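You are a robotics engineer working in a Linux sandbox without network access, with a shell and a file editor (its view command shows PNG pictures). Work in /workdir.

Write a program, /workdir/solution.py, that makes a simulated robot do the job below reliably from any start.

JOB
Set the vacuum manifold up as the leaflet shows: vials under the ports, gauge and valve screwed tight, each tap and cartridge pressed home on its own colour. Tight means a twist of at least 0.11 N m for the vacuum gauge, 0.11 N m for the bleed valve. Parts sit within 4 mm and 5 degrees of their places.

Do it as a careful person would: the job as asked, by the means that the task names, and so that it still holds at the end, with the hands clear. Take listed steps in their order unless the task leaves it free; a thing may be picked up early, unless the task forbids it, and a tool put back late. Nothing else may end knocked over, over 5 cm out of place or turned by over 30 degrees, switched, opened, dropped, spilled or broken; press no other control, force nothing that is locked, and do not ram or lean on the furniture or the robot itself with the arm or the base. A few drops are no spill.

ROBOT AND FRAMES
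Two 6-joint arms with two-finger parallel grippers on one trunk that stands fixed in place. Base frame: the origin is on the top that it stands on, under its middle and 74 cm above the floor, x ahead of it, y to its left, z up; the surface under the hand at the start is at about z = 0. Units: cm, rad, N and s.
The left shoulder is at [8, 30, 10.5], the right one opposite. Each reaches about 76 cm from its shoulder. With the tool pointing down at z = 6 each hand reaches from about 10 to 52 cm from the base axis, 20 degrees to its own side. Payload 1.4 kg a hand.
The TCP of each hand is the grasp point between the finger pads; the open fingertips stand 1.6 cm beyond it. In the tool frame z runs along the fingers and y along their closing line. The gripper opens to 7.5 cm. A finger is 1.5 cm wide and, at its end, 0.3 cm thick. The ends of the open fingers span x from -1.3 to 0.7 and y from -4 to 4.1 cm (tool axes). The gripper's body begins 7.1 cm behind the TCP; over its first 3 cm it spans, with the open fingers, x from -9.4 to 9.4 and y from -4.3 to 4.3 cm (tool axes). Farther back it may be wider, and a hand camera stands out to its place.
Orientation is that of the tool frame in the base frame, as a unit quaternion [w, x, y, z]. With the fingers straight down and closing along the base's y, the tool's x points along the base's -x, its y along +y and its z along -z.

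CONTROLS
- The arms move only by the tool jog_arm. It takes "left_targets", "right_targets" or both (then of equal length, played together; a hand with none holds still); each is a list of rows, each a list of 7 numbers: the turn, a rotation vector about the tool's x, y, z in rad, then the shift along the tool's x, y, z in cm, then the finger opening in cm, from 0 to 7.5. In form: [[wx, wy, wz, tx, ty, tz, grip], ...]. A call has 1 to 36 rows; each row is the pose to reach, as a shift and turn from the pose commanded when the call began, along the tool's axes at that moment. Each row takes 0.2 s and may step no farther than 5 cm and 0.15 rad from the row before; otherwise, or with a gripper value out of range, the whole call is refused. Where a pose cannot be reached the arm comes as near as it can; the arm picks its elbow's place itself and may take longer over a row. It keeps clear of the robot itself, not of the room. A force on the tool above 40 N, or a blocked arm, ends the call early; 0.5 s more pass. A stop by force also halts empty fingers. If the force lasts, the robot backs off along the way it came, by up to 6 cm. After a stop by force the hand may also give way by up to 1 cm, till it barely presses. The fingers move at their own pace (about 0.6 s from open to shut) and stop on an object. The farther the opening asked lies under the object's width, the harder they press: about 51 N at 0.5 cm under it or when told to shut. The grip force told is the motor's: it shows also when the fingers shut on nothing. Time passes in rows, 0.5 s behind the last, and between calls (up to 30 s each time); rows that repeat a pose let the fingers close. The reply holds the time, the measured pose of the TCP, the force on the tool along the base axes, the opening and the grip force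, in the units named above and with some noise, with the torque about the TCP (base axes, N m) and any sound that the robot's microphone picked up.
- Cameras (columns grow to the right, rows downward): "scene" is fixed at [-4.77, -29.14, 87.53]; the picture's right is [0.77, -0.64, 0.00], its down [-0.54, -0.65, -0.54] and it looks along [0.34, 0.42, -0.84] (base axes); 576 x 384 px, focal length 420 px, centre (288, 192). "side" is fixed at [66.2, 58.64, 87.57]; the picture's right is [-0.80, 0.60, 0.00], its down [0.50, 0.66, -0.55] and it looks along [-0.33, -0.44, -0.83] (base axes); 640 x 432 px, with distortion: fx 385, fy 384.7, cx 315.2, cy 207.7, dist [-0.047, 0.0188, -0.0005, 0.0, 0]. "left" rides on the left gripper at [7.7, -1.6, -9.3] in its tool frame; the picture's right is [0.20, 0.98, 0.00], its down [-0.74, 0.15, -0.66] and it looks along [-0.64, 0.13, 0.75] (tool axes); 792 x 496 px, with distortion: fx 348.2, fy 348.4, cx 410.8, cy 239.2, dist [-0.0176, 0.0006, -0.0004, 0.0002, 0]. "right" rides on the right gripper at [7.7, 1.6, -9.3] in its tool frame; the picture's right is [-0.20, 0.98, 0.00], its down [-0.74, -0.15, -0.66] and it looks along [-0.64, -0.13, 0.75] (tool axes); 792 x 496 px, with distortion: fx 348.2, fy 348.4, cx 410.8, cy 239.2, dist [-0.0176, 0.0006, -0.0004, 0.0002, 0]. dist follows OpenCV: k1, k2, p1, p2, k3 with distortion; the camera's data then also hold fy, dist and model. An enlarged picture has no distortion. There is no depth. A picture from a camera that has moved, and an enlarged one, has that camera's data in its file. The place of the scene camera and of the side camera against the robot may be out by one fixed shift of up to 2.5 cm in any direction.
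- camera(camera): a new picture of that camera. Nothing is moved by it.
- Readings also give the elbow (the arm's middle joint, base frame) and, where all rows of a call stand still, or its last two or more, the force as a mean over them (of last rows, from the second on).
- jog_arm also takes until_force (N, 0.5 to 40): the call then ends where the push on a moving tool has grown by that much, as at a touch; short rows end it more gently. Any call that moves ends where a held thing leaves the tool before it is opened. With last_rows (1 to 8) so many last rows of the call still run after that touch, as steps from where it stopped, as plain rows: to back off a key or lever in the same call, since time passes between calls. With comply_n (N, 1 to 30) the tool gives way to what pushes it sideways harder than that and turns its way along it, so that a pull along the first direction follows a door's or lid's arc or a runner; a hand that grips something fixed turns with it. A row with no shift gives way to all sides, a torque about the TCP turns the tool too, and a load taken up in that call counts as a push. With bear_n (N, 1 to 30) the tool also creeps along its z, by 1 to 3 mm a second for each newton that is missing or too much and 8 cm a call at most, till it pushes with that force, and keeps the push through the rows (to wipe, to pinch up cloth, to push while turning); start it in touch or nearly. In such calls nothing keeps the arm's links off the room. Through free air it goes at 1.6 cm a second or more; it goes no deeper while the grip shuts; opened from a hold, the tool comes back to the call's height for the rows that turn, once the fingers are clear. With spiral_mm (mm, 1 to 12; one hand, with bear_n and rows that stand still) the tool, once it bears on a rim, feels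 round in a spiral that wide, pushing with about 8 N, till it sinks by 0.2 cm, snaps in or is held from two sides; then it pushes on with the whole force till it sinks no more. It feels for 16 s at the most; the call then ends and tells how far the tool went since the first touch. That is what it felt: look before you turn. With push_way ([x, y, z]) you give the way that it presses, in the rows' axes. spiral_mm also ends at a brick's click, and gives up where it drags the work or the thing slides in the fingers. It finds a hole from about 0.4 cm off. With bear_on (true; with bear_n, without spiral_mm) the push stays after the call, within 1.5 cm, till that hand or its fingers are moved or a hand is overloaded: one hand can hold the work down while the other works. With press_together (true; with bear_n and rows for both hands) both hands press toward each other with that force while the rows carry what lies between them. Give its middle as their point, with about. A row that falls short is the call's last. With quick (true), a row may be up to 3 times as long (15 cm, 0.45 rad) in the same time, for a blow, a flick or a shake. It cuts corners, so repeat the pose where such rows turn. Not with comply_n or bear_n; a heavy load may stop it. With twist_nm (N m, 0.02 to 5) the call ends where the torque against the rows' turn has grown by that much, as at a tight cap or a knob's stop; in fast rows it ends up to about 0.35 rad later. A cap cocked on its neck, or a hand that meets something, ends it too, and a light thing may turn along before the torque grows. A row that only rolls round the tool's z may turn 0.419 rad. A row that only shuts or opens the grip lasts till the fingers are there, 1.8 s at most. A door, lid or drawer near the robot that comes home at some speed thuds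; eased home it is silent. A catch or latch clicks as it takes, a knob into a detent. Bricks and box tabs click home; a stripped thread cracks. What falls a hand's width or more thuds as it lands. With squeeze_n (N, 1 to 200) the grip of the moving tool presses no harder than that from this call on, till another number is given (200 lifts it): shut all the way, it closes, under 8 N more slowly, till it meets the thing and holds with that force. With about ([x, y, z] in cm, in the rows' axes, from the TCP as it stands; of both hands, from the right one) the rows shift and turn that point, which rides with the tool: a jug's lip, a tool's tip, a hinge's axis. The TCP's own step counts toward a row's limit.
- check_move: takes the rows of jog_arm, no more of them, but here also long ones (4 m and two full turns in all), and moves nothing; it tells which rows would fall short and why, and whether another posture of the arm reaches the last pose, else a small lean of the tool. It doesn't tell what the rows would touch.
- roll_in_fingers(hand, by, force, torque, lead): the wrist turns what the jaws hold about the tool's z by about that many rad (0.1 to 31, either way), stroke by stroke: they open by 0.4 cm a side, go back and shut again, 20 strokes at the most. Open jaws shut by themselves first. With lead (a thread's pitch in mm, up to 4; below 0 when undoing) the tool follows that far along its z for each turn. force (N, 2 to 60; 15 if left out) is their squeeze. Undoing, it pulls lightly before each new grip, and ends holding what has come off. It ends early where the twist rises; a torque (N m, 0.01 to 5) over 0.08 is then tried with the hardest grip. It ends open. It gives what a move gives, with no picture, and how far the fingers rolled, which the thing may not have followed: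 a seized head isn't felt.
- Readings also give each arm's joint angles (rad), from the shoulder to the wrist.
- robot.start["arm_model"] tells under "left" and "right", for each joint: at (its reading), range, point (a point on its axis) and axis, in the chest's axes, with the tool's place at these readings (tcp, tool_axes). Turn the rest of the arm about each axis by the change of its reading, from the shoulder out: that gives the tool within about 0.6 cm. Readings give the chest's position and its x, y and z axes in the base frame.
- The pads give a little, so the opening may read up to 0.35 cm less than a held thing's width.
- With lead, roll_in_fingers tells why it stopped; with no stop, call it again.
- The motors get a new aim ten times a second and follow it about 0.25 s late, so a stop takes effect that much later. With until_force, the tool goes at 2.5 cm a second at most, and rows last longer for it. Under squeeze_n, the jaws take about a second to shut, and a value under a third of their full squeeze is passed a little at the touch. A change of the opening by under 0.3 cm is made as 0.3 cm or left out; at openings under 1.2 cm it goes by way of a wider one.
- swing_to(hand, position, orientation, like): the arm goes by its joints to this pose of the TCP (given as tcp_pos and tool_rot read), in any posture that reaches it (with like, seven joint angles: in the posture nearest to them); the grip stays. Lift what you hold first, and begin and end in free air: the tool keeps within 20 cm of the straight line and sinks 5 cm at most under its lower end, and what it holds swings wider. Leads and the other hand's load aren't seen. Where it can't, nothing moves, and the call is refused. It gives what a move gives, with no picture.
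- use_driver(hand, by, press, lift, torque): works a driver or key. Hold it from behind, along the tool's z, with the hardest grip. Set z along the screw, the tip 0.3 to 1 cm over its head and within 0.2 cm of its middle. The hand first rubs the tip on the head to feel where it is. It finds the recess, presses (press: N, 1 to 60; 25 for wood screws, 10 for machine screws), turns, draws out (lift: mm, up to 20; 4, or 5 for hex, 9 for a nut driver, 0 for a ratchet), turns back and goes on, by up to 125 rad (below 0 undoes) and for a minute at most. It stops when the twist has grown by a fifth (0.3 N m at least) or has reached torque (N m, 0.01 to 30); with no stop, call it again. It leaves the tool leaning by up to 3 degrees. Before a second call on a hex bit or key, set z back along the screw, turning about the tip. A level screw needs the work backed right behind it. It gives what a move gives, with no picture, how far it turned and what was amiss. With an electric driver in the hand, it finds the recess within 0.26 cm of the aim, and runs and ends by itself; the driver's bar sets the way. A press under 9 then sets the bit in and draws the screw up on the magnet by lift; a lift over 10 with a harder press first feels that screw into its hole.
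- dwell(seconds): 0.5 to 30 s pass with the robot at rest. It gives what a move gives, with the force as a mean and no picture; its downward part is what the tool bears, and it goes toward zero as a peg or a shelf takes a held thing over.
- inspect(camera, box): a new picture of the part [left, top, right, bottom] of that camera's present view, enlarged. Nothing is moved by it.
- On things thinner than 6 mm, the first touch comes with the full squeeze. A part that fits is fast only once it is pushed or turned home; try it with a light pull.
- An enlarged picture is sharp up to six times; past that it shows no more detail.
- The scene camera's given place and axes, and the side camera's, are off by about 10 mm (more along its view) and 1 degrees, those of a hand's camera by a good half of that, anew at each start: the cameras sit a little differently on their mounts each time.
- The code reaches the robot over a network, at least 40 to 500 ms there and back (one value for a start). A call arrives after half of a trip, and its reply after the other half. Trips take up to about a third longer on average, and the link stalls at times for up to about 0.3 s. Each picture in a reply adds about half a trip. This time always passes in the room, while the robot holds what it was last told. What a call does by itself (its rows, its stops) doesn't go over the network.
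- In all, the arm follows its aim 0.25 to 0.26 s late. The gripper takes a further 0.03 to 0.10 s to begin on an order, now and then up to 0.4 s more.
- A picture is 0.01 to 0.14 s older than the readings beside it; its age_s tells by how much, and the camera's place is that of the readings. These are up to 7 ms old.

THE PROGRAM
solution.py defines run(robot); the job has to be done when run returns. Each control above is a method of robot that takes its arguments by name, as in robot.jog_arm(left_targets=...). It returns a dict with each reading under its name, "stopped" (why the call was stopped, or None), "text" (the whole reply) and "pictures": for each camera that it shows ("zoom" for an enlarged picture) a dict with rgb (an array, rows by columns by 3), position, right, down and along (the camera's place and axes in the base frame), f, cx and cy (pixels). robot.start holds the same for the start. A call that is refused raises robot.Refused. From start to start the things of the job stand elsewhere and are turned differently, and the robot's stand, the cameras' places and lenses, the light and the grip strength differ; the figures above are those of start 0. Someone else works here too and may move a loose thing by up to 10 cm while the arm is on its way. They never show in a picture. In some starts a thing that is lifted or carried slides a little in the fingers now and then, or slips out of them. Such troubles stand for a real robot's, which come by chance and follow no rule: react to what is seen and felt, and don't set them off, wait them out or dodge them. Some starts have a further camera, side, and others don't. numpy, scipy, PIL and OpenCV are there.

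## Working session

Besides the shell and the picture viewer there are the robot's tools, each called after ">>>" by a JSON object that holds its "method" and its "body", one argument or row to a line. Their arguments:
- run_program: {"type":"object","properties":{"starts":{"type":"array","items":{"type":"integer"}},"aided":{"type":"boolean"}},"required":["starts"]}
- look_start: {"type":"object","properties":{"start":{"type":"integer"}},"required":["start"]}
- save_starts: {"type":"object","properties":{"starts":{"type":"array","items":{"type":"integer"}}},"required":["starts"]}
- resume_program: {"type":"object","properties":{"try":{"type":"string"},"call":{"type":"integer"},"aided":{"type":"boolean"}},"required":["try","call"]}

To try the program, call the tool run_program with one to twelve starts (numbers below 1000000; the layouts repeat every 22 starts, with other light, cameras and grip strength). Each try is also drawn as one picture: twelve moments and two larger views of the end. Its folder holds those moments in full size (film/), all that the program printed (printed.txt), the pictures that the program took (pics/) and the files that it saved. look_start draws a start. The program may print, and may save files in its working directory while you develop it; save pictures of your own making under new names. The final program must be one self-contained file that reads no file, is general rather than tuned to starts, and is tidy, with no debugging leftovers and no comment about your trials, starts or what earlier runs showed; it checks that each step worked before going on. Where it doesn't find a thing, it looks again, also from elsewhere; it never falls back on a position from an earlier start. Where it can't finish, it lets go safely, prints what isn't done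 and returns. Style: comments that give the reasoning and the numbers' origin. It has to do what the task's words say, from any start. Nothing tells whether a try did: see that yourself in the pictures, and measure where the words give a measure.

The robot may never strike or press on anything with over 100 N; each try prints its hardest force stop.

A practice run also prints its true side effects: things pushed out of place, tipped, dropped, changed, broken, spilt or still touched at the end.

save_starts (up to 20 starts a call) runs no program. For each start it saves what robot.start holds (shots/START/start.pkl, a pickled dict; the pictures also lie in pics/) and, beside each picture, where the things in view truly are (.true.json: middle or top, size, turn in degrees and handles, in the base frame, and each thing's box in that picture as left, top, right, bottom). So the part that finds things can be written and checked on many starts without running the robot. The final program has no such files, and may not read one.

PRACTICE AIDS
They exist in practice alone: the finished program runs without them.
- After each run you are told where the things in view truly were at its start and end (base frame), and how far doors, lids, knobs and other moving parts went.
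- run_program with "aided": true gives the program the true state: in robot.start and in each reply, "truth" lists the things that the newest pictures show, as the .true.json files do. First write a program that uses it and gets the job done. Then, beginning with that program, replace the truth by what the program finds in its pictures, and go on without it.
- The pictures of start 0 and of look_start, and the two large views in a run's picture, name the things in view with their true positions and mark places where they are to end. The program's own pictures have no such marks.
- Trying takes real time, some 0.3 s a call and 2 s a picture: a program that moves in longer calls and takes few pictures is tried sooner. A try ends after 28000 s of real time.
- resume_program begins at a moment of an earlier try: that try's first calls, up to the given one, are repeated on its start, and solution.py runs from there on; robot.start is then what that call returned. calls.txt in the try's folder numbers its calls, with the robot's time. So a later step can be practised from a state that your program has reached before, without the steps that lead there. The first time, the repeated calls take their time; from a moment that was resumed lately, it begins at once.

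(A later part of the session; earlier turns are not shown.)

```bash
cd /workdir; cat src/l_fit.py src/k_hands.py
```

```text
from k_hands import *  #dev


# ======================================================================================
# Setting a part into its place, watched by both hands' cameras
# ======================================================================================

class Displaced(Trouble):
    """The manifold has to be found anew."""


class Place:
    """Where a part belongs: on base, at seat in that thing's frame. marks: the things that show where the seat is.
    Heights above the seat: at depth its foot meets the mouth, under inside it has found the hole, at lift it is free."""

    def __init__(self, base, seat, inside, depth, lift, marks):
        self.base, self.seat, self.marks = base, seat, marks
        self.inside, self.depth, self.lift = inside, depth, lift

    @property
    def pose(self):
        return self.base.pose @ self.seat


class Sight:
    """A part's pose in its seat's frame. found, anchored: whether the part, and what it belongs on, were seen."""

    def __init__(self, offset, found=True, anchored=True):
        self.found, self.anchored = found, anchored
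        self.aside, self.height, self.tilt = norm(offset[:2, 3]), offset[2, 3], angle_between(offset[:3, 2], EZ)


class Fitter(Hands):
    def __init__(self, robot):
        super().__init__(robot)
        self.built = [self.tank]
        self.make_places()

    def make_places(self):
        tank, rack, cover = self.tank, self.rack, self.cover
        self.places = {rack: Place(tank, shift(0, 0, TANK_FLOOR), 8.6, TANK_TOP - TANK_FLOOR, 10.4, [tank]),
                       cover: Place(tank, shift(0, 0, TANK_TOP - COVER_UNDER), 1.1, COVER_UNDER, 3.5, [tank, rack])}
        for vial, tap, cartridge, port in zip(self.vials, self.taps, self.cartridges, PORTS):
            self.places[vial] = Place(rack, shift(*port, VIAL_SEAT), 3.5, RACK_TOP - VIAL_SEAT, 9.5, [rack])
            self.places[tap] = Place(cover, flat(*port, -PI / 2, PORT_TOP - 0.78), 0.45, 0.78, 2.2, [cover])
            self.places[cartridge] = Place(tap, shift(0, 0, 3.58 - 0.75), 0.45, 0.75, 2.2, [cover, tap])
        for fitting in self.fittings:
            self.places[fitting] = Place(cover, shift(*BOSSES[fitting.kind], BOSS_TOP - SCREWED_IN), 0.52, 0.56, 2.1, [cover])

    def move_manifold(self, move):
        for thing in self.built:
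            thing.pose = move @ thing.pose

    def watch(self, arm, part, tools):
        """Bring the other hand to where its camera shows the part's place, while this one goes through these poses."""
        place = self.places[part]
        if part.kind in KINDS:
            P = apply(place.pose, EZ * place.depth) + np.r_[np.outer([0.25, 0.8, 1.5, 2.2], EZ), circle(0, 0, 0.1, 1.2, 4)[:, :3]]
        else:
            P = apply(self.tank.pose, rectangle(span(11.5), span(6), TANK_TOP + 0.3, 4, 2)[:, :3])
        arm.planned = list(arm.model.solve(np.array(tools))[0])
        own = unit(arm.model.camera(arm.planned[0])[:3, 3] - P.mean(0)) * [1, 1, 0]

        def merit(sides):
            # This hand's camera cannot tell how far along its view a thing lies; the watcher has to, from the side.
            across = np.abs(np.cross(sides, own)[:, 2]) / max(norm(own), 0.3)
            lowest = 0.2 if part.kind in KINDS else 0.45        # only from above does a plate show how it is turned
            return (0.35 + across) * (1 - 0.4 * sides[:, 2] ** 2) * np.clip((sides[:, 2] - lowest) / 0.1 + 1, 0, 1)

        try:
            self.post(self.other(arm), P, arm.solids(arm.planned[0]) + self.world.fixed + self.world.opaque([part]), merit)
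        finally:
            arm.planned = []

    def measure(self, arm, part, loose=1.0):
        """Picture the part and its place from both hands. Returns the part's pose in the frame of its seat.

        Three twists are unknown: of the part in the jaws, of the manifold, and of the watcher's camera against this
        hand's. Each fit of one thing to one picture narrows them down, as in a Kalman filter."""
        place, held = self.places[part], part.holder is arm
        seat = place.pose
        M = arm.tool @ inv(part.grip) if held else part.pose
        x, P = np.zeros(18), np.zeros((18, 18))
        P[:6, :6] = covariance_in(np.eye(4), part.grip, IN_JAWS * loose) if held else spread(3, [0.1, 0.1, 0.3])
        P[6:12, 6:12], P[12:, 12:] = spread([0.4, 0.4, 1], [0.25, 0.25, 0.15]) * loose, spread(0.4, 0.25)
        mouth = apply(seat, EZ * place.depth)
        found = set()
        scores = []  #dev
        for camera in (arm, self.other(arm)):
            if part.kind in KINDS:
                view = np.array([mouth, middle_of(part, M), apply(M, EZ * 0)])
                picture = self.close_up(camera, view, 2.5 if camera is arm else 3.5)
            else:
                picture = self.eyes.take(camera, mouth, 13) if camera is not arm else self.eyes.take(arm)
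            if held and camera is arm:
                M = arm.model.tool(picture.q) @ inv(part.grip)
            for thing in [part, *place.marks] if camera is arm else [*place.marks, part]:
                start = M if thing is part else thing.pose
                J, to_thing = np.zeros((6, 18)), adjoint(inv(start) @ seat)
                J[:, :6] = np.eye(6) * (thing is part)
                J[:, 6:12], J[:, 12:] = to_thing * (thing is not part), to_thing * (camera is not arm)
                expected = start @ from_twist(J @ x)
                # One picture is not to be believed beyond the shapes' own errors: 1 % in depth, 0.015 cm across.
                aim = middle_of(part, M) if thing is part else mouth
                ray = aim - picture.pose[:3, 3]
                noise = spread(0.7 if thing.kind in KINDS else 0.15, [0.015, 0.015, 0.008 * norm(ray)])
                S = J @ P @ J.T + covariance_in(start, frame(ray, [0.3, 0.5, 0.1], aim), noise)
                in_front = part.shape.placed(M @ from_twist(x[:6])) if held and thing is not part and part.kind != "vial" else []
                before, picture.robot = picture.robot, picture.robot + in_front
                result = self.sought(thing, expected, picture, S, 1.5 * (thing is place.marks[0]))
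                picture.robot = before
                change = to_twist(inv(expected) @ result.pose)
                surprise = change @ np.linalg.solve(S, change)
                scores.append((round(float(result.score), 2), int(result.seen), int(surprise)))  #dev
                # The farther a fit lies from what was expected, the better it has to be.
                if result.score > 0.3 + min(surprise / 80, 0.2) and result.seen > 12:
                    found.add(thing)
                    gain = P @ J.T @ np.linalg.inv(S)
                    x = x + gain @ change
                    P = P - gain @ (S - np.linalg.inv(np.linalg.inv(S) + result.info)) @ gain.T
        self.move_manifold(seat @ from_twist(x[6:12]) @ inv(seat))
        if held:
            part.grip = trued(inv(from_twist(x[:6])) @ part.grip)
        else:
            part.pose = M @ from_twist(x[:6])
        offset = inv(place.pose) @ M @ from_twist(x[:6])
        J = np.c_[adjoint(inv(seat) @ M), -np.eye(6), np.zeros((6, 6))]  #dev
        J = (adjoint(inv(shift(offset[:3, 3]))) @ J)[3:]  #dev
        doubt = np.sqrt(np.diag(J @ P @ J.T))  #dev
        log("   measure", scores, "grip", tw(x[:6]), "base", tw(x[6:12]), "cam", tw(x[12:]), "\n        offset", offset[:3, 3], "tilt", np.degrees(offset[:2, 2]).round(1), "yaw", round(np.degrees(yaw_of(offset)), 1), "doubt", doubt)  #dev
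        return Sight(offset, part in found, bool(found - {part}))

    def aim_for(self, arm, tool):
        """The tool pose that puts the load on its seat. A round part keeps the turn that it has at the pose tool."""
        part = arm.load
        seat = self.places[part].pose
        if part.kind in KINDS:
            seat = seat @ turn(EZ, yaw_of(inv(seat) @ tool @ inv(part.grip)))
        return seat @ part.grip

    def from_seat(self, arm):
        """Where the load's foot is in the frame of its seat, by the joints' readings."""
        return (inv(self.places[arm.load].pose) @ arm.tool @ inv(arm.load.grip))[:3, 3]

    def line_up(self, arm, tool):
        """Carry the load to just over its place. Returns the tool's pose at the seat, and the rise to the hover."""
        part, place = arm.load, self.places[arm.load]
        self.reach(arm, shift(0, 0, place.lift) @ tool)
        self.check_load(arm)
        hover = shift(0, 0, min(place.lift, place.depth + 1.4))
        self.watch(arm, part, [hover @ tool, tool])
        if part.kind == "vial":     # it has to be right before it sinks under the tank's rim
            self.look_at_load(arm)
        for _ in range(3):
            tool = self.aim_for(arm, tool)
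            if norm(arm.miss(hover @ tool, inv(part.grip)[:3, 3])) > 0.4:
                arm.move(hover @ tool, 0.6)
            sight = self.measure(arm, part)
            self.check_load(arm)
            if not sight.anchored:
                raise Displaced("the manifold is not where it was seen")
            if sight.aside < 0.5 and sight.tilt < 0.06 and sight.height > place.depth + 0.5:
                break
        return tool, hover

    def set_in(self, arm, tool):
        """Lower the load's foot into its hole. Returns the tool's pose at the seat.

        A descent ends about 0.12 cm off and the holes take a part from about 0.2 cm off, so now and then it lands
        on the rim. That does no harm: the cameras tell where it has landed, and it is lifted and lowered again."""
        part, place = arm.load, self.places[arm.load]
        tool, hover = self.line_up(arm, tool)
        drift = np.zeros(3)
        for k in range(8):
            tool, foot = self.aim_for(arm, tool), inv(part.grip)[:3, 3]
            # Should the cameras be wrong alike each time, later tries feel round the aim.
            aim = shift(0.2 * (k > 2) * np.array([np.cos(2.4 * k), np.sin(2.4 * k), 0]) - drift) @ tool
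            if k:
                arm.move(hover @ aim, 0.6, False)
            start = arm.settle(hover @ aim, foot, 0.08, 4, 0.15)
            arm.move(shift(0, 0, place.inside - 0.8) @ aim, 0.35, False)
            drift += 0.4 * (arm.miss(aim, foot) - start - drift) * [1, 1, 0]
            left = self.from_seat(arm)
            log("   peck", k, "start", start, "left", left, "force", arm.force)  #dev
            self.check_load(arm)
            if place.inside > 1 and left[2] < place.inside - 0.2:
                return tool
            sight = self.measure(arm, part, 0.5)
            if sight.height < place.inside and sight.aside < (0.2 if part.kind in KINDS else 0.4):
                return self.aim_for(arm, tool)
        arm.move(shift(0, 0, place.lift) @ tool, 0.6, False)
        raise Trouble(f"the {part.name} does not go in")
from j_survey import *  #dev
from harness import trace, tw, said, truth  #dev


# ======================================================================================
# Taking things up and putting them down
# ======================================================================================

def covariance_in(M, about, covariance):
    """A covariance of twists in the frame about, as one of twists in the frame M."""
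    A = adjoint(inv(M) @ about)
    return A @ covariance @ A.T


def outer_points(thing, M):
    return apply(M, thing.balls[::len(thing.balls) // 30 + 1, :3])


def is_between_jaws(arm, thing):
    """The pads give by up to 0.35 cm."""
    return max(thing.width - 0.5, 0.1) < arm.opening < thing.width + 0.3


PAD = np.array([0, 0, 0.7])         # the middle of what the pads grip with
# How far a thing may sit in the jaws from where it was meant to (tool axes): the pads hold it best across.
IN_JAWS = spread([1.5, 4, 1.5], [0.2, 0.06, 0.2])
Grasp = collections.namedtuple("Grasp", "cost tool opening grip width")


class Hands(Scout):
    def close_up(self, arm, P, margin):
        middle = (P.min(0) + P.max(0)) / 2
        radius = norm(P - middle, axis=1).max() + margin
        return self.eyes.take(arm, middle, radius) if radius < 9 else self.eyes.take(arm)

    def sought(self, thing, M, picture, prior, far=0.0):
        """Fit a thing to one picture. If it is not where it is expected, try up to far cm round there."""
        screens = self.world.screens(picture, [thing])
        reach = min(0.1 + 2.5 * point_doubt(thing.balls[:, :3], prior), 1)
        best = fit(thing.shape, M, [picture], prior, narrowing(reach, 0.1), lambda p: screens)
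        if best.score < 0.5 and far:
            for guess in slide(thing.shape, M, picture, far, screens, 2):
                # The slide is across the picture; the prior tells how much of it is depth.
                ray = apply(inv(M), middle_of(thing, guess)) - apply(inv(M), picture.pose[:3, 3])
                move, stiff = (inv(M) @ guess)[:3, 3], np.linalg.inv(covariance_in(shift(middle_of(thing, M)) @ pose(M[:3, :3]), M, prior)[3:, 3:])
                guess = M @ shift(move - ray * (ray @ stiff @ move) / (ray @ stiff @ ray))
                result = fit(thing.shape, guess, [picture], prior, narrowing(reach, 0.1), lambda p: screens)
                best = result if result.score > best.score + 0.1 else best
        trace(f"{thing.name} {best.score:.2f} {best.seen}", picture, (thing, best.pose))  #dev
        return best

    def post(self, arm, P, solids, merit):
        """Bring a hand to where its camera shows the points P past the solids. merit(sides): what a side is worth."""
        middle = P.mean(0)
        Q, cameras = (np.concatenate([[now], new]) for now, new in zip((arm.q, arm.model.camera(arm.q)), self.eyes.lookouts(arm, middle)))
        rays = cameras[:, :3, 3] - middle
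        worth = merit(unit(rays)) * np.minimum(28 / norm(rays, axis=1), 1) ** 0.7 - 0.05 * np.abs(Q - arm.q).max(1)
        worth[0] *= 1.4         # staying saves a move
        k = np.flatnonzero(worth > 0)
        gap, low = self.world.room(arm, Q[k], arm.grip, 2, load=carried(arm))
        k = k[(gap >= np.where(k, 2, 1)) & (low > HEADROOM)]
        k = k[np.argsort(-worth[k] * RANDOM.uniform(0.5, 1, len(k)) * (1 + (k == 0)))[:120]]
        worth = worth[k] * self.eyes.shown(arm.side, cameras[k], P, arm.grip, [s for s in solids if s.gap(middle) < 45]).mean(1)
        for n in np.argsort(-worth)[:5]:
            if k[n] == 0 or self.go(arm, Q[k[n]], None):
                log("   post", arm.side, "stays" * int(k[n] == 0), len(Q), len(k), "worth", round(worth[n], 2), "far", round(norm(rays[k[n]])), "up", round(unit(rays[k[n]])[2], 2))  #dev
                return

    def hover(self, arm, thing, tool, opening):
        """Go to where the hand's camera shows a thing: just short of the grip, as the arm errs alike there."""
        backs = np.array([d * unit(EZ - share * tool[:3, 2]) for d in (9, 6.5, 4) for share in (0, 0.6, 2, 20)])
        Q, reach = arm.model.solve(shift(backs) @ tool)
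        gap, low = self.world.room(arm, Q, opening, 1, self.world.arms.values())
        P, screens = outer_points(thing, thing.pose), self.world.opaque([thing])
        shown = self.eyes.shown(arm.side, arm.model.camera(Q), P, opening, screens).mean(1)
        k = (shown + 0.04 * backs[:, 2] + 0.5 * gap - 9 * (reach < 0.03) - 9 * (gap < 0.05)).argmax()
        if shown[k] > 0.45:
            return self.reach(arm, shift(backs[k]) @ tool, opening)
        self.park(self.other(arm))
        self.post(arm, P, screens, lambda sides: sides[:, 2])

    def best_grip(self, arm, thing, costs, lift=4, extra=None):
        """The cheapest grip on a thing where it is. costs: what each of its grips will cost later on."""
        found = []
        for askew in (False, True):
            options = Options(self.world, arm, thing, thing.pose, True, lift, np.isfinite(costs), extra, askew)
            k = (options.cost + costs).argmin()
            found.append(Grasp(options.cost[k] + costs[k], options.tool[k], options.opening[k], options.grip[k],
                               GRIPS[thing.kind].widths[k]))
            stands = thing.kind not in KINDS or thing.pose[2, 2] > 0.8
            if options.cost[k] < 4.5 or stands:
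                break
        return min(found, key=lambda grasp: grasp.cost)

    def grasp(self, arm, thing, costs, lift):
        """Look at a thing closely and shut the jaws on it."""
        def chosen(extra=None):
            grasp = self.best_grip(arm, thing, costs, lift, extra)
            if np.isinf(grasp.cost):
                raise NoWay(f"no grip on the {thing.name}")
            thing.failed.append((arm.side, grasp.tool))
            return grasp

        grasp = chosen()
        self.hover(arm, thing, grasp.tool, grasp.opening)
        picture = self.close_up(arm, outer_points(thing, thing.pose), 2)
        prior = spread([3, 3, 8], [0.25, 0.25, 0.08]) if thing.kind in KINDS else spread([0.3, 0.3, 2], [0.3, 0.3, 0.08])
        result = self.sought(thing, thing.pose, picture, covariance_in(thing.pose, shift(middle_of(thing)), prior), 2)
        log("take", thing.name, arm.side, "slant", round(np.degrees(angle_between(grasp.grip[:3, 2], -EZ))), "width", grasp.width, "open", round(grasp.opening, 1), "askew", round(np.degrees(norm(to_twist(inv(thing.pose @ grasp.grip) @ grasp.tool)[:3]))), "score", round(result.score, 2), result.seen, "moved", middle_of(thing, result.pose) - middle_of(thing), "at", middle_of(thing))  #dev
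        if result.score < 0.38 or result.seen < 15:
            thing.pose = None
            raise Trouble(f"the {thing.name} is not where it was seen")
        thing.failed.pop()
        thing.pose = result.pose
        grasp = chosen(lambda tools, Q: 1.2 * np.abs(Q - arm.q).max(1))
        thing.width, arm.grip = grasp.width, grasp.opening
        self.close_on(arm, thing, grasp.tool, HOLDS[thing.kind][3])
        thing.holder, thing.grip, thing.misses, arm.load = arm, grasp.grip, 0, thing
        return grasp.tool

    def take(self, arm, thing, costs):
        arm.move(shift(0, 0, 3.5) @ self.grasp(arm, thing, costs, 4), 0.7, False)
        self.look_at_load(arm)
        thing.failed.pop()

    def close_on(self, arm, thing, tool, squeeze):
        """Lower the open jaws round a thing, to this tool pose, and shut them."""
        top = max(s.centre[2] + s.extent[2] for s in thing.solids) - tool[2, 3] + TIP + 0.5
        above, spare = shift(0, 0, np.clip(top, 1.5, 4)) @ tool, (arm.grip - thing.width) / 2
        for _ in range(3):
            glide(self.world, arm, above)
            arm.settle(above, PAD, min(0.4 * spare, 0.2), 4)
            arm.move(shift(0, 0, -0.05) @ tool, 0.45, False)
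            first = miss = arm.miss(tool, PAD)
            if miss[2] < 0.5:       # else a finger has landed on something
                miss = arm.settle(tool, PAD, 0.15, 3, 1.3, False)
            log("   close on", first, miss, "spare", round(spare, 2))  #dev
            if miss[2] < 0.2 and norm(miss) < 0.4:
                break
        else:
            arm.move(above, free=False)
            raise Trouble(f"the jaws do not get round the {thing.name}")
        arm.set_grip(0, squeeze)
        log("   opening", arm.opening, "want", thing.width)  #dev
        if not is_between_jaws(arm, thing):
            arm.set_grip(thing.width + 2 * spare)
            arm.move(above, free=False)
            raise Trouble(f"the jaws have not shut on the {thing.name} as they should")

    def check_load(self, arm):
        if not is_between_jaws(arm, arm.load):
            raise Trouble(f"the {arm.load.name} is not in the jaws as it should be")

    def look_at_load(self, arm):
        """See how the thing sits in the jaws."""
        thing = arm.load
        self.check_load(arm)
        M = arm.tool @ inv(thing.grip)
        picture = self.close_up(arm, outer_points(thing, M), 1.2)
        tool = arm.model.tool(picture.q)
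        result = self.sought(thing, tool @ inv(thing.grip), picture, covariance_in(np.eye(4), thing.grip, IN_JAWS), 1.5)
        log("   in hand", round(result.score, 2), result.seen, tw(to_twist(inv(tool) @ result.pose @ thing.grip)), "opening", arm.opening)  #dev
        if result.score > 0.35:
            thing.grip = inv(result.pose) @ tool

    def let_go(self, arm, M=None, spare=0.45):
        """Open the jaws and draw them up off the thing, which stays at M."""
        thing = arm.load
        thing.pose = arm.tool @ inv(thing.grip) if M is None else M
        arm.set_grip(thing.width + 2 * spare)
        thing.holder = arm.load = None
        self.draw_off(arm, thing)

    def draw_off(self, arm, thing):
        top = max(s.centre[2] + s.extent[2] for s in thing.solids) - arm.tool[2, 3] + TIP + 0.6
        # Straight up may be out of reach or blocked: then back along the fingers.
        best = []
        for share in (0, 0.7, 20):
            Q, reach = arm.model.solve(shift(np.outer(np.linspace(0.4, np.clip(top, 2, 5), 8), unit(EZ - share * arm.tool[:3, 2]))) @ arm.tool)
            gap = self.world.room(arm, Q, arm.grip, 0.5)[0]
            Q = Q[:np.argmax(np.r_[(reach < 0.01) | (gap < min(gap[0], 0.2) - 0.15), True])]
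            best = Q if len(Q) > len(best) else best
        if len(best):
            arm.follow(best, False)

    def put_down(self, arm, tool, M):
        """Lay or stand the load on the bench, at M."""
        thing = arm.load
        thing.failed.append((arm.side, tool))
        self.reach(arm, shift(0, 0, 2.5) @ tool)
        self.look_at_load(arm)
        # What has slid in the jaws is to touch the bench all the same.
        held = tool @ inv(thing.grip)
        lowest = foot_height(thing, held)
        arm.move(shift(0, 0, -lowest - 0.1) @ tool, 0.35, False)
        self.check_load(arm)
        self.let_go(arm, M)
        thing.failed.pop()


def foot_height(thing, M):
    """The height of the lowest point of a thing at M."""
    heights = []
    for s in thing.shape.placed(M):
        up = np.abs(s.M[2, :3])
        heights.append(s.centre[2] - (s.half[0] * norm(up[:2]) + s.half[2] * up[2] if s.is_round else up @ s.half))
    return min(heights)
```

```bash
cd /workdir; cat src/f_arm.py src/a_geom.py
```

```text
from e_world import *  #dev


# ======================================================================================
# Moving a soft arm with friction to a fraction of a millimetre
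# ======================================================================================

# Measured on the arms, joint by joint.
STIFFNESS = np.array([80, 80, 80, 10, 10, 10.0])                        # N m for each rad that a joint lags
PLAY = np.array([0.0039, 0.001, 0.0004, 0.0012, 0.0015, 0.0021])        # rad by which a link trails its motor
# A motor trails its aim (rad) by its friction, by an offset, and by a sag that grows with the lever of the weight.
LAG = np.array([[0.006, 0, 0], [0.012, 0.016, -0.045], [0.017, 0.008, -0.015], [0.016, 0, 0], [0.015, 0, 0], [0.015, 0, 0]])
SCATTER = 0.0035        # rad. Joints stick and slip, so any move ends about this far off, and no smaller one can be made.


class Trouble(Exception):
    """A step did not go as planned. The job looks again and tries anew."""


class NoWay(Trouble):
    """A move that cannot be made. Nothing has moved."""


class Stopped(Trouble):
    """The robot has ended a move early."""


class Arm:
    """q: the joints' angles less their play. aim: the joints of the pose that was last commanded."""

    def __init__(self, robot, model):
        self.robot, self.model, self.side = robot, model, model.side
        self.lag, self.lag_doubt = LAG.copy(), np.tile(np.diag([0.002, 0.006, 0.02]) ** 2, (6, 1, 1))
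        self.way = np.zeros(6)
        self.q = self.read = self.aim = joints_of(self.side, robot.start[self.side + "_joint angles"])
        self.grip, self.adrift, self.load = 7.5, True, None
        self.planned = []                   # postures that the other arm is to keep clear of
        self.parked = np.array([1.25 * (self.side == "left"), -0.45, 1.4, 1.2, 0, 0])
        self.take(robot.start)

    def take(self, reply):
        read = joints_of(self.side, reply[self.side + "_joint angles"])
        pull = (self.aim - self.sag(read) - read) / self.lag[:, 0]
        moved = read - self.read
        self.way = np.where((np.abs(pull) > 0.6) & (np.abs(moved) > 2 * PLAY), np.sign(pull),
                            np.clip(self.way + moved / PLAY, -1, 1))
        self.read, self.q = read, read - PLAY * self.way
        self.opening = reply[self.side + "_opening"]
        self.force, self.torque = (np.array(reply[self.side + name]) for name in ("_wrist_force", "_torque"))
        self.reply = reply

    @property
    def tool(self):
        return self.model.tool(self.q)

    def lag_terms(self, q, way):
        return np.c_[way, np.ones(6), np.r_[0, self.model.weight(q), 0, 0]]

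    def sag(self, q):
        return (self.lag * self.lag_terms(q, np.zeros(6))).sum(1)

    def links(self, F, margins):
        out = []
        for k, radius in zip((1, 2, 3), LINK_RADIUS + np.array(margins)):
            out += [rod(F[k][:3, 3], F[k + 1][:3, 3], radius), cone(-radius, radius, radius).moved(F[k + 1])]
        return out

    def solids(self, q=None):
        """What of the arm hides things from a camera."""
        F = self.model.frames(self.q if q is None else q)
        hand = hand_solids(round(self.opening, 1)) + [box((0, 10.6), span(3.6), (-13, -9.7))]
        return self.links(F, [0, 0, 0]) + [s.moved(F[-1]) for s in hand]

    def berth(self, q):
        """What the other arm keeps out of. The robot itself refuses to bring a wrist within 5 cm of an upper arm."""
        F = self.model.frames(q)
        load = [] if self.load is None else self.load.shape.placed(F[-1] @ inv(self.load.grip))
        hand = box((-11.5, 13), span(8), (-17, TIP + 2)).moved(F[-1])
        return self.links(F, [5, 3, 2.5]) + [cone(-10, 8, 9).moved(F[0]), hand] + load

    def anchor(self, q=None):
        """Rows count from the commanded pose, which is not told after a stop. A swing sets it anew."""
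        q = np.clip(self.read + self.sag(self.read) if q is None else q, Q_LOW + 0.004, Q_HIGH - 0.004)
        M = forward(self.side, q)
        try:
            self.take(self.robot.swing_to(hand=self.side, position=M[:3, 3].tolist(), like=reading_of(self.side, q),
                                          orientation=np.roll(Rotation.from_matrix(M[:3, :3]).as_quat(), 1).tolist()))
        except self.robot.Refused:      # the stop has left the command at about the measured pose
            q = self.read
        self.aim, self.adrift = q, False

    def jog(self, rows, aim, **options):
        """Send rows that end at the joint angles aim. Where they are cut short, the commanded pose is not known."""
        rows = np.c_[rows, np.full(len(rows), self.grip)].tolist()
        reply, self.aim = self.robot.jog_arm(**{self.side + "_targets": rows}, **options), aim
        self.take(reply)
        short = re.search(r"short by ([\d.]+) cm and ([\d.]+) rad", reply["text"])
        self.adrift |= bool(short)
        if reply["stopped"] or short and (float(short[1]) > 0.3 or float(short[2]) > 0.04):
            self.aim, self.adrift = self.read, True
            raise Stopped(f"the {self.side} arm stopped: {reply['stopped'] or short[0]}")

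    def send(self, aims, **options):
        """Command these joint angles, one row each, with more rows between them where a step is too long."""
        aims = np.vstack([self.aim, np.clip(aims, Q_LOW + 0.004, Q_HIGH - 0.004)])
        while True:
            poses = forward(self.side, aims)
            steps = to_twist(inv(poses[:-1]) @ poses[1:])
            long = np.flatnonzero((norm(steps[:, :3], axis=1) > 0.135) | (norm(steps[:, 3:], axis=1) > 4.8))
            if not len(long):
                break
            aims = np.insert(aims, long + 1, (aims[long] + aims[long + 1]) / 2, 0)
        at = 0
        while at < len(aims) - 1:
            rows = to_twist(inv(poses[at]) @ poses[at:at + 37])
            fits = norm(np.diff(rows[:, :3], axis=0), axis=1) < 0.149      # far round, rotation vectors part faster
            rows = rows[1:1 + (len(fits) if fits.all() else fits.argmin())]
            at += len(rows)
            self.jog(rows, aims[at], **options)

    def follow(self, Q, free=True, **options):
        """Lead the joints through the angles Q, each by as much as it trails. free: nothing will be touched."""
        if self.adrift:
            self.anchor()
        lead = self.lag[:, 0] + PLAY
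        start = last = self.q
        way, aims = np.clip((self.aim - self.sag(start) - start) / lead, -1, 1), []
        for q in Q:
            way, last = np.clip(way + 2 * (q - last) / SCATTER, -1, 1), q
            aims.append(q + self.sag(q) + lead * way)
        self.send(aims, **options)
        if free and not self.adrift:        # a Kalman filter for each joint learns its lag from where it has come to rest
            travelled = np.abs(np.array(Q) - start).max(0)
            self.lag_doubt[:, 1, 1] += (0.002 + 0.01 * min(travelled.max(), 0.4)) ** 2
            for j, terms in enumerate(self.lag_terms(self.read, way)):
                miss = self.aim[j] - self.read[j] - self.lag[j] @ terms
                if abs(way[j]) == 1 and travelled[j] > SCATTER and abs(miss) < 0.04:
                    shared = self.lag_doubt[j] @ terms
                    gain = shared / (terms @ shared + SCATTER ** 2)
                    self.lag[j] += gain * miss
                    self.lag_doubt[j] -= np.outer(gain, shared)

    def line(self, M, step=0.5):
        """Joint angles along the straight line from the tool's pose to M."""
        move = to_twist(inv(self.tool) @ M)
        count = int(max(norm(move[3:]) / step, norm(move[:3]) / (0.08 * step))) + 1
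        Q, room = self.model.solve(self.tool @ from_twist(np.outer(np.arange(1, count + 1) / count, move)))
        if room[-1] < -0.03:
            raise NoWay(f"the {self.side} arm cannot reach there")
        return np.clip(Q, Q_LOW, Q_HIGH)

    def move(self, M, step=0.5, free=True):
        self.follow(self.line(M, step), free)

    def miss(self, M, point):
        """How far a point on the tool is from where it would be at the tool pose M."""
        return apply(self.tool, point) - apply(M, point)

    def settle(self, M, point, within, tries, height=0.3, free=True):
        """Bring a point on the tool to where it is at the tool pose M. height: how much that counts against sideways.
        Each joint that moves brings its scatter in, so only those are moved that do more good than that."""
        weights = np.array([4, 4, 4, 1, 1, height])
        for _ in range(tries):
            error = np.r_[to_twist(M @ inv(self.tool))[:3], -self.miss(M, point)] * weights
            if norm(error) < within:
                break
            J, steps = jacobian(self.side, self.q, point) * weights[:, None], []
            for used in np.array(list(itertools.product((0, 1), repeat=6)))[1:]:
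                step = np.linalg.solve((J * used).T @ (J * used) + np.eye(6), (J * used).T @ error)
                steps.append((norm(error - J @ step) ** 2 + norm(0.7 * SCATTER * J * used) ** 2, step))
            left, step = min(steps, key=lambda s: s[0])
            if left > norm(error) ** 2:
                break
            self.follow([np.clip(self.q + step, Q_LOW, Q_HIGH)] * 2, free)
        return self.miss(M, point)

    def wound_up(self, q, force, point):
        """The aim that presses with a force (N, base axes) at a point on the tool. Each joint is wound up
        by its own share of the torque, so no part of the push goes sideways."""
        wind = jacobian(self.side, q, point)[3:].T @ force / 100 / STIFFNESS
        return q + self.sag(q) + wind + np.clip(wind / 0.01, -1, 1) * self.lag[:, 0] / 2

    def push(self, force, point, rows=4):
        """Press straight down with a point of the tool that is in touch. With no force, this eases the arm."""
        if self.adrift:
            self.anchor()
        aim = self.wound_up(self.q, -force * EZ, point)
        self.send(np.vstack([self.aim + np.outer(np.arange(1, rows + 1) / rows, aim - self.aim), aim]))

    def bear(self, force, rows, **options):
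        """Let the robot press straight down with this force, and then ease the arm."""
        down = to_twist(inv(forward(self.side, self.q)) @ forward(self.side, self.model.solve(shift(-0.3 * EZ) @ self.tool)[0]))
        try:
            self.jog(np.zeros((rows, 6)), self.aim, bear_n=force, push_way=unit(down[3:]).tolist(), **options)
        except Stopped:
            pass
        self.pressed = self.reply  #dev
        self.anchor()

    def set_grip(self, opening, squeeze=None):
        self.grip = float(np.clip(opening, 0, 7.5))
        self.jog(np.zeros((2, 6)), self.aim, **({} if squeeze is None else {"squeeze_n": squeeze}))
import collections
import functools
import itertools
import os
import re
os.environ.setdefault("OPENBLAS_NUM_THREADS", "1")      # the matrices are small: threads only cost time

import cv2
import numpy as np
from scipy import ndimage
from scipy.optimize import least_squares
from scipy.spatial.transform import Rotation

cv2.setNumThreads(1)
PI = np.pi
EX, EY, EZ = np.eye(3)
norm = np.linalg.norm


# ======================================================================================
# Poses (4 x 4, cm). A twist is [turn x y z, shift x y z]. All of it works on stacks too.
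# ======================================================================================

def unit(v):
    v = np.asarray(v, float)
    return v / np.maximum(norm(v, axis=-1, keepdims=True), 1e-12)


def skew(v):
    v = np.asarray(v, float)
    S = np.zeros(v.shape[:-1] + (3, 3))
    S[..., 2, 1], S[..., 0, 2], S[..., 1, 0] = v[..., 0], v[..., 1], v[..., 2]
    return S - np.swapaxes(S, -1, -2)


def rot(v):
    """Rotation matrix of a rotation vector."""
    v = np.asarray(v, float)
    angle = norm(v, axis=-1)[..., None, None]
    S = skew(unit(v))
    return np.eye(3) + np.sin(angle) * S + (1 - np.cos(angle)) * (S @ S)


def pose(R=np.eye(3), p=(0, 0, 0)):
    R, p = np.asarray(R, float), np.asarray(p, float)
    M = np.zeros(np.broadcast_shapes(R.shape[:-2], p.shape[:-1]) + (4, 4))
    M[..., :3, :3], M[..., :3, 3], M[..., 3, 3] = R, p, 1
    return M


def shift(*p):
    return pose(p=p[0] if len(p) == 1 else p)


def turn(axis, angle):
    return pose(rot(np.multiply.outer(angle, axis)))


def flat(x, y, yaw=0.0, z=0.0):
    return shift(x, y, z) @ turn(EZ, yaw)


def yaw_of(M):
    return np.arctan2(M[..., 1, 0], M[..., 0, 0])


def wrap(angle):
    return (angle + PI) % (2 * PI) - PI


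def inv(M):
    R = np.swapaxes(M[..., :3, :3], -1, -2)
    return pose(R, -(R @ M[..., :3, 3:])[..., 0])


def trued(M):
    """The pose with its axes square again. Without this, rounding errors grow with each product of M and inv(M)."""
    u, _, v = np.linalg.svd(M[:3, :3])
    return pose(u @ v, M[:3, 3])


def apply(M, P):
    """Points (n x 3) moved by a pose, or by each of a stack of poses."""
    P = np.asarray(P, float)
    if P.ndim == 1:
        return M[..., :3, :3] @ P + M[..., :3, 3]
    return P @ np.swapaxes(M[..., :3, :3], -1, -2) + M[..., None, :3, 3]


def from_twist(v):
    v = np.asarray(v, float)
    return pose(rot(v[..., :3]), v[..., 3:])


def to_twist(M):
    turns = Rotation.from_matrix(M[..., :3, :3].reshape(-1, 3, 3)).as_rotvec()
    return np.concatenate([turns.reshape(M.shape[:-2] + (3,)), M[..., :3, 3]], -1)


def adjoint(M):
    """Takes a small twist in the frame M to the same motion in the frame that M is given in."""
    A = np.zeros(M.shape[:-2] + (6, 6))
    A[..., :3, :3] = A[..., 3:, 3:] = M[..., :3, :3]
    A[..., 3:, :3] = skew(M[..., :3, 3]) @ M[..., :3, :3]
    return A


def frame(z, x, p=(0, 0, 0)):
    """The pose with this z axis whose x axis is as near to x as may be."""
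    z = unit(z)
    y = unit(np.cross(z, x))
    return pose(np.stack(np.broadcast_arrays(np.cross(y, z), y, z), -1), p)


def angle_between(a, b):
    return np.arccos(np.clip((unit(a) * unit(b)).sum(-1), -1, 1))


def spread(turns, shifts):
    """Covariance of a twist from its standard deviations (degrees, cm), each one number or three."""
    return np.diag(np.r_[np.radians(np.broadcast_to(turns, 3)), np.broadcast_to(shifts, 3)] ** 2)


# ======================================================================================
# The arms as drawn. Lengths and limits are read off robot.start["arm_model"].
# q = base yaw, shoulder, elbow, wrist pitch, wrist yaw, roll; all zero points the arm up.
# ======================================================================================

SIDES = {"left": 1, "right": -1}
UPPER, FORE, FORE_BEND, WRIST = 26.4, 25.224, 0.2402, 7.4
TCP_OFFSET = np.array([4.4, 0, 16.63])                  # from where the last two axes cross
LINKS = np.array([[6, 30, 10.5], [2, 0, 0], [0, 0, UPPER],
                  [-FORE * np.sin(FORE_BEND), 0, FORE * np.cos(FORE_BEND)], [0, 0, WRIST], [0, 0, 0]])
AXES = [2, 1, 1, 1, 0, 2]
Q_LOW = np.array([-2.583, -1.535, 0.035, -1.535, -1.535, -2.059])
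Q_HIGH = np.array([2.583, 2.059, 3.054, 1.535, 1.535, 2.059])


def joints_of(side, reading):
    j, s = np.asarray(reading, float), SIDES[side]
    return np.array([-s * j[0], j[1], j[3], j[4], -s * (j[5] - PI / 2), -s * j[6]])


def reading_of(side, q):
    s = SIDES[side]
    return [float(v) for v in (-s * q[0], q[1], 0, q[2], q[3], PI / 2 - s * q[4], -s * q[5])]


def chain(side, q, flaws=None):
    """Frames of the six links and of the tool. flaws: a small pose error before each joint."""
    q = np.asarray(q, float)
    frames, M = [], np.eye(4)
    for j, axis in enumerate(AXES):
        step = shift(LINKS[j] * [1, SIDES[side], 1])
        J = np.zeros(q.shape[:-1] + (4, 4))
        a, b = (axis + 1) % 3, (axis + 2) % 3
        J[..., axis, axis] = J[..., 3, 3] = 1
        J[..., a, a] = J[..., b, b] = np.cos(q[..., j])
        J[..., b, a] = np.sin(q[..., j])
        J[..., a, b] = -J[..., b, a]
        M = M @ (step if flaws is None else step @ flaws[j]) @ J
        frames.append(M)
    return frames + [M @ shift(TCP_OFFSET)]


def forward(side, q):
    return chain(side, q)[-1]


def inverse(side, M):
    """Joint angles for tool poses (elbow up) and the least room to a limit (rad; below 0: no reach)."""
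    R = M[..., :3, :3]
    W = M[..., :3, 3] - R @ TCP_OFFSET - LINKS[0] * [1, SIDES[side], 1]
    yaw = np.arctan2(W[..., 1], W[..., 0])
    c, s = np.cos(yaw), np.sin(yaw)
    ahead = c[..., None] * R[..., 0, :] + s[..., None] * R[..., 1, :]      # rows of R in the arm's plane
    across = c[..., None] * R[..., 1, :] - s[..., None] * R[..., 0, :]
    swing = -np.arcsin(np.clip(across[..., 2], -1, 1))
    pitch = (np.arctan2(ahead[..., 2], R[..., 2, 2]) + 1.2) % (2 * PI) - 1.2
    roll = np.arctan2(across[..., 0], across[..., 1])
    r = np.hypot(W[..., 0], W[..., 1]) - LINKS[1, 0] - WRIST * np.sin(pitch)
    h = W[..., 2] - WRIST * np.cos(pitch)
    cos = (r * r + h * h - UPPER ** 2 - FORE ** 2) / (2 * UPPER * FORE)
    bend = np.arccos(np.clip(cos, -1, 1))
    shoulder = np.arctan2(r, h) - np.arctan2(FORE * np.sin(bend), UPPER + FORE * np.cos(bend))
    q = np.stack([yaw, shoulder, bend + FORE_BEND, pitch - shoulder - bend - FORE_BEND, swing, roll], -1)
    room = np.minimum(q - Q_LOW, Q_HIGH - q).min(-1)
    # A nearly straight elbow, or a wrist near the base axis, makes the joints race: count both as limits.
    return q, np.minimum.reduce([room, (0.97 - cos) * 2, (np.hypot(W[..., 0], W[..., 1]) - 7) / 20])


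def jacobian(side, q, point=(0, 0, 0)):
    """Turn (rad) of the tool and shift (cm) of a point on it, along the base axes, for a radian of each joint."""
    F = chain(side, q)
    axes = np.stack([M[..., :3, axis] for M, axis in zip(F, AXES)], -1)
    levers = np.stack([apply(F[-1], point) - M[..., :3, 3] for M in F[:6]], -1)
    return np.concatenate([axes, np.cross(axes, levers, axis=-2)], -2)
```

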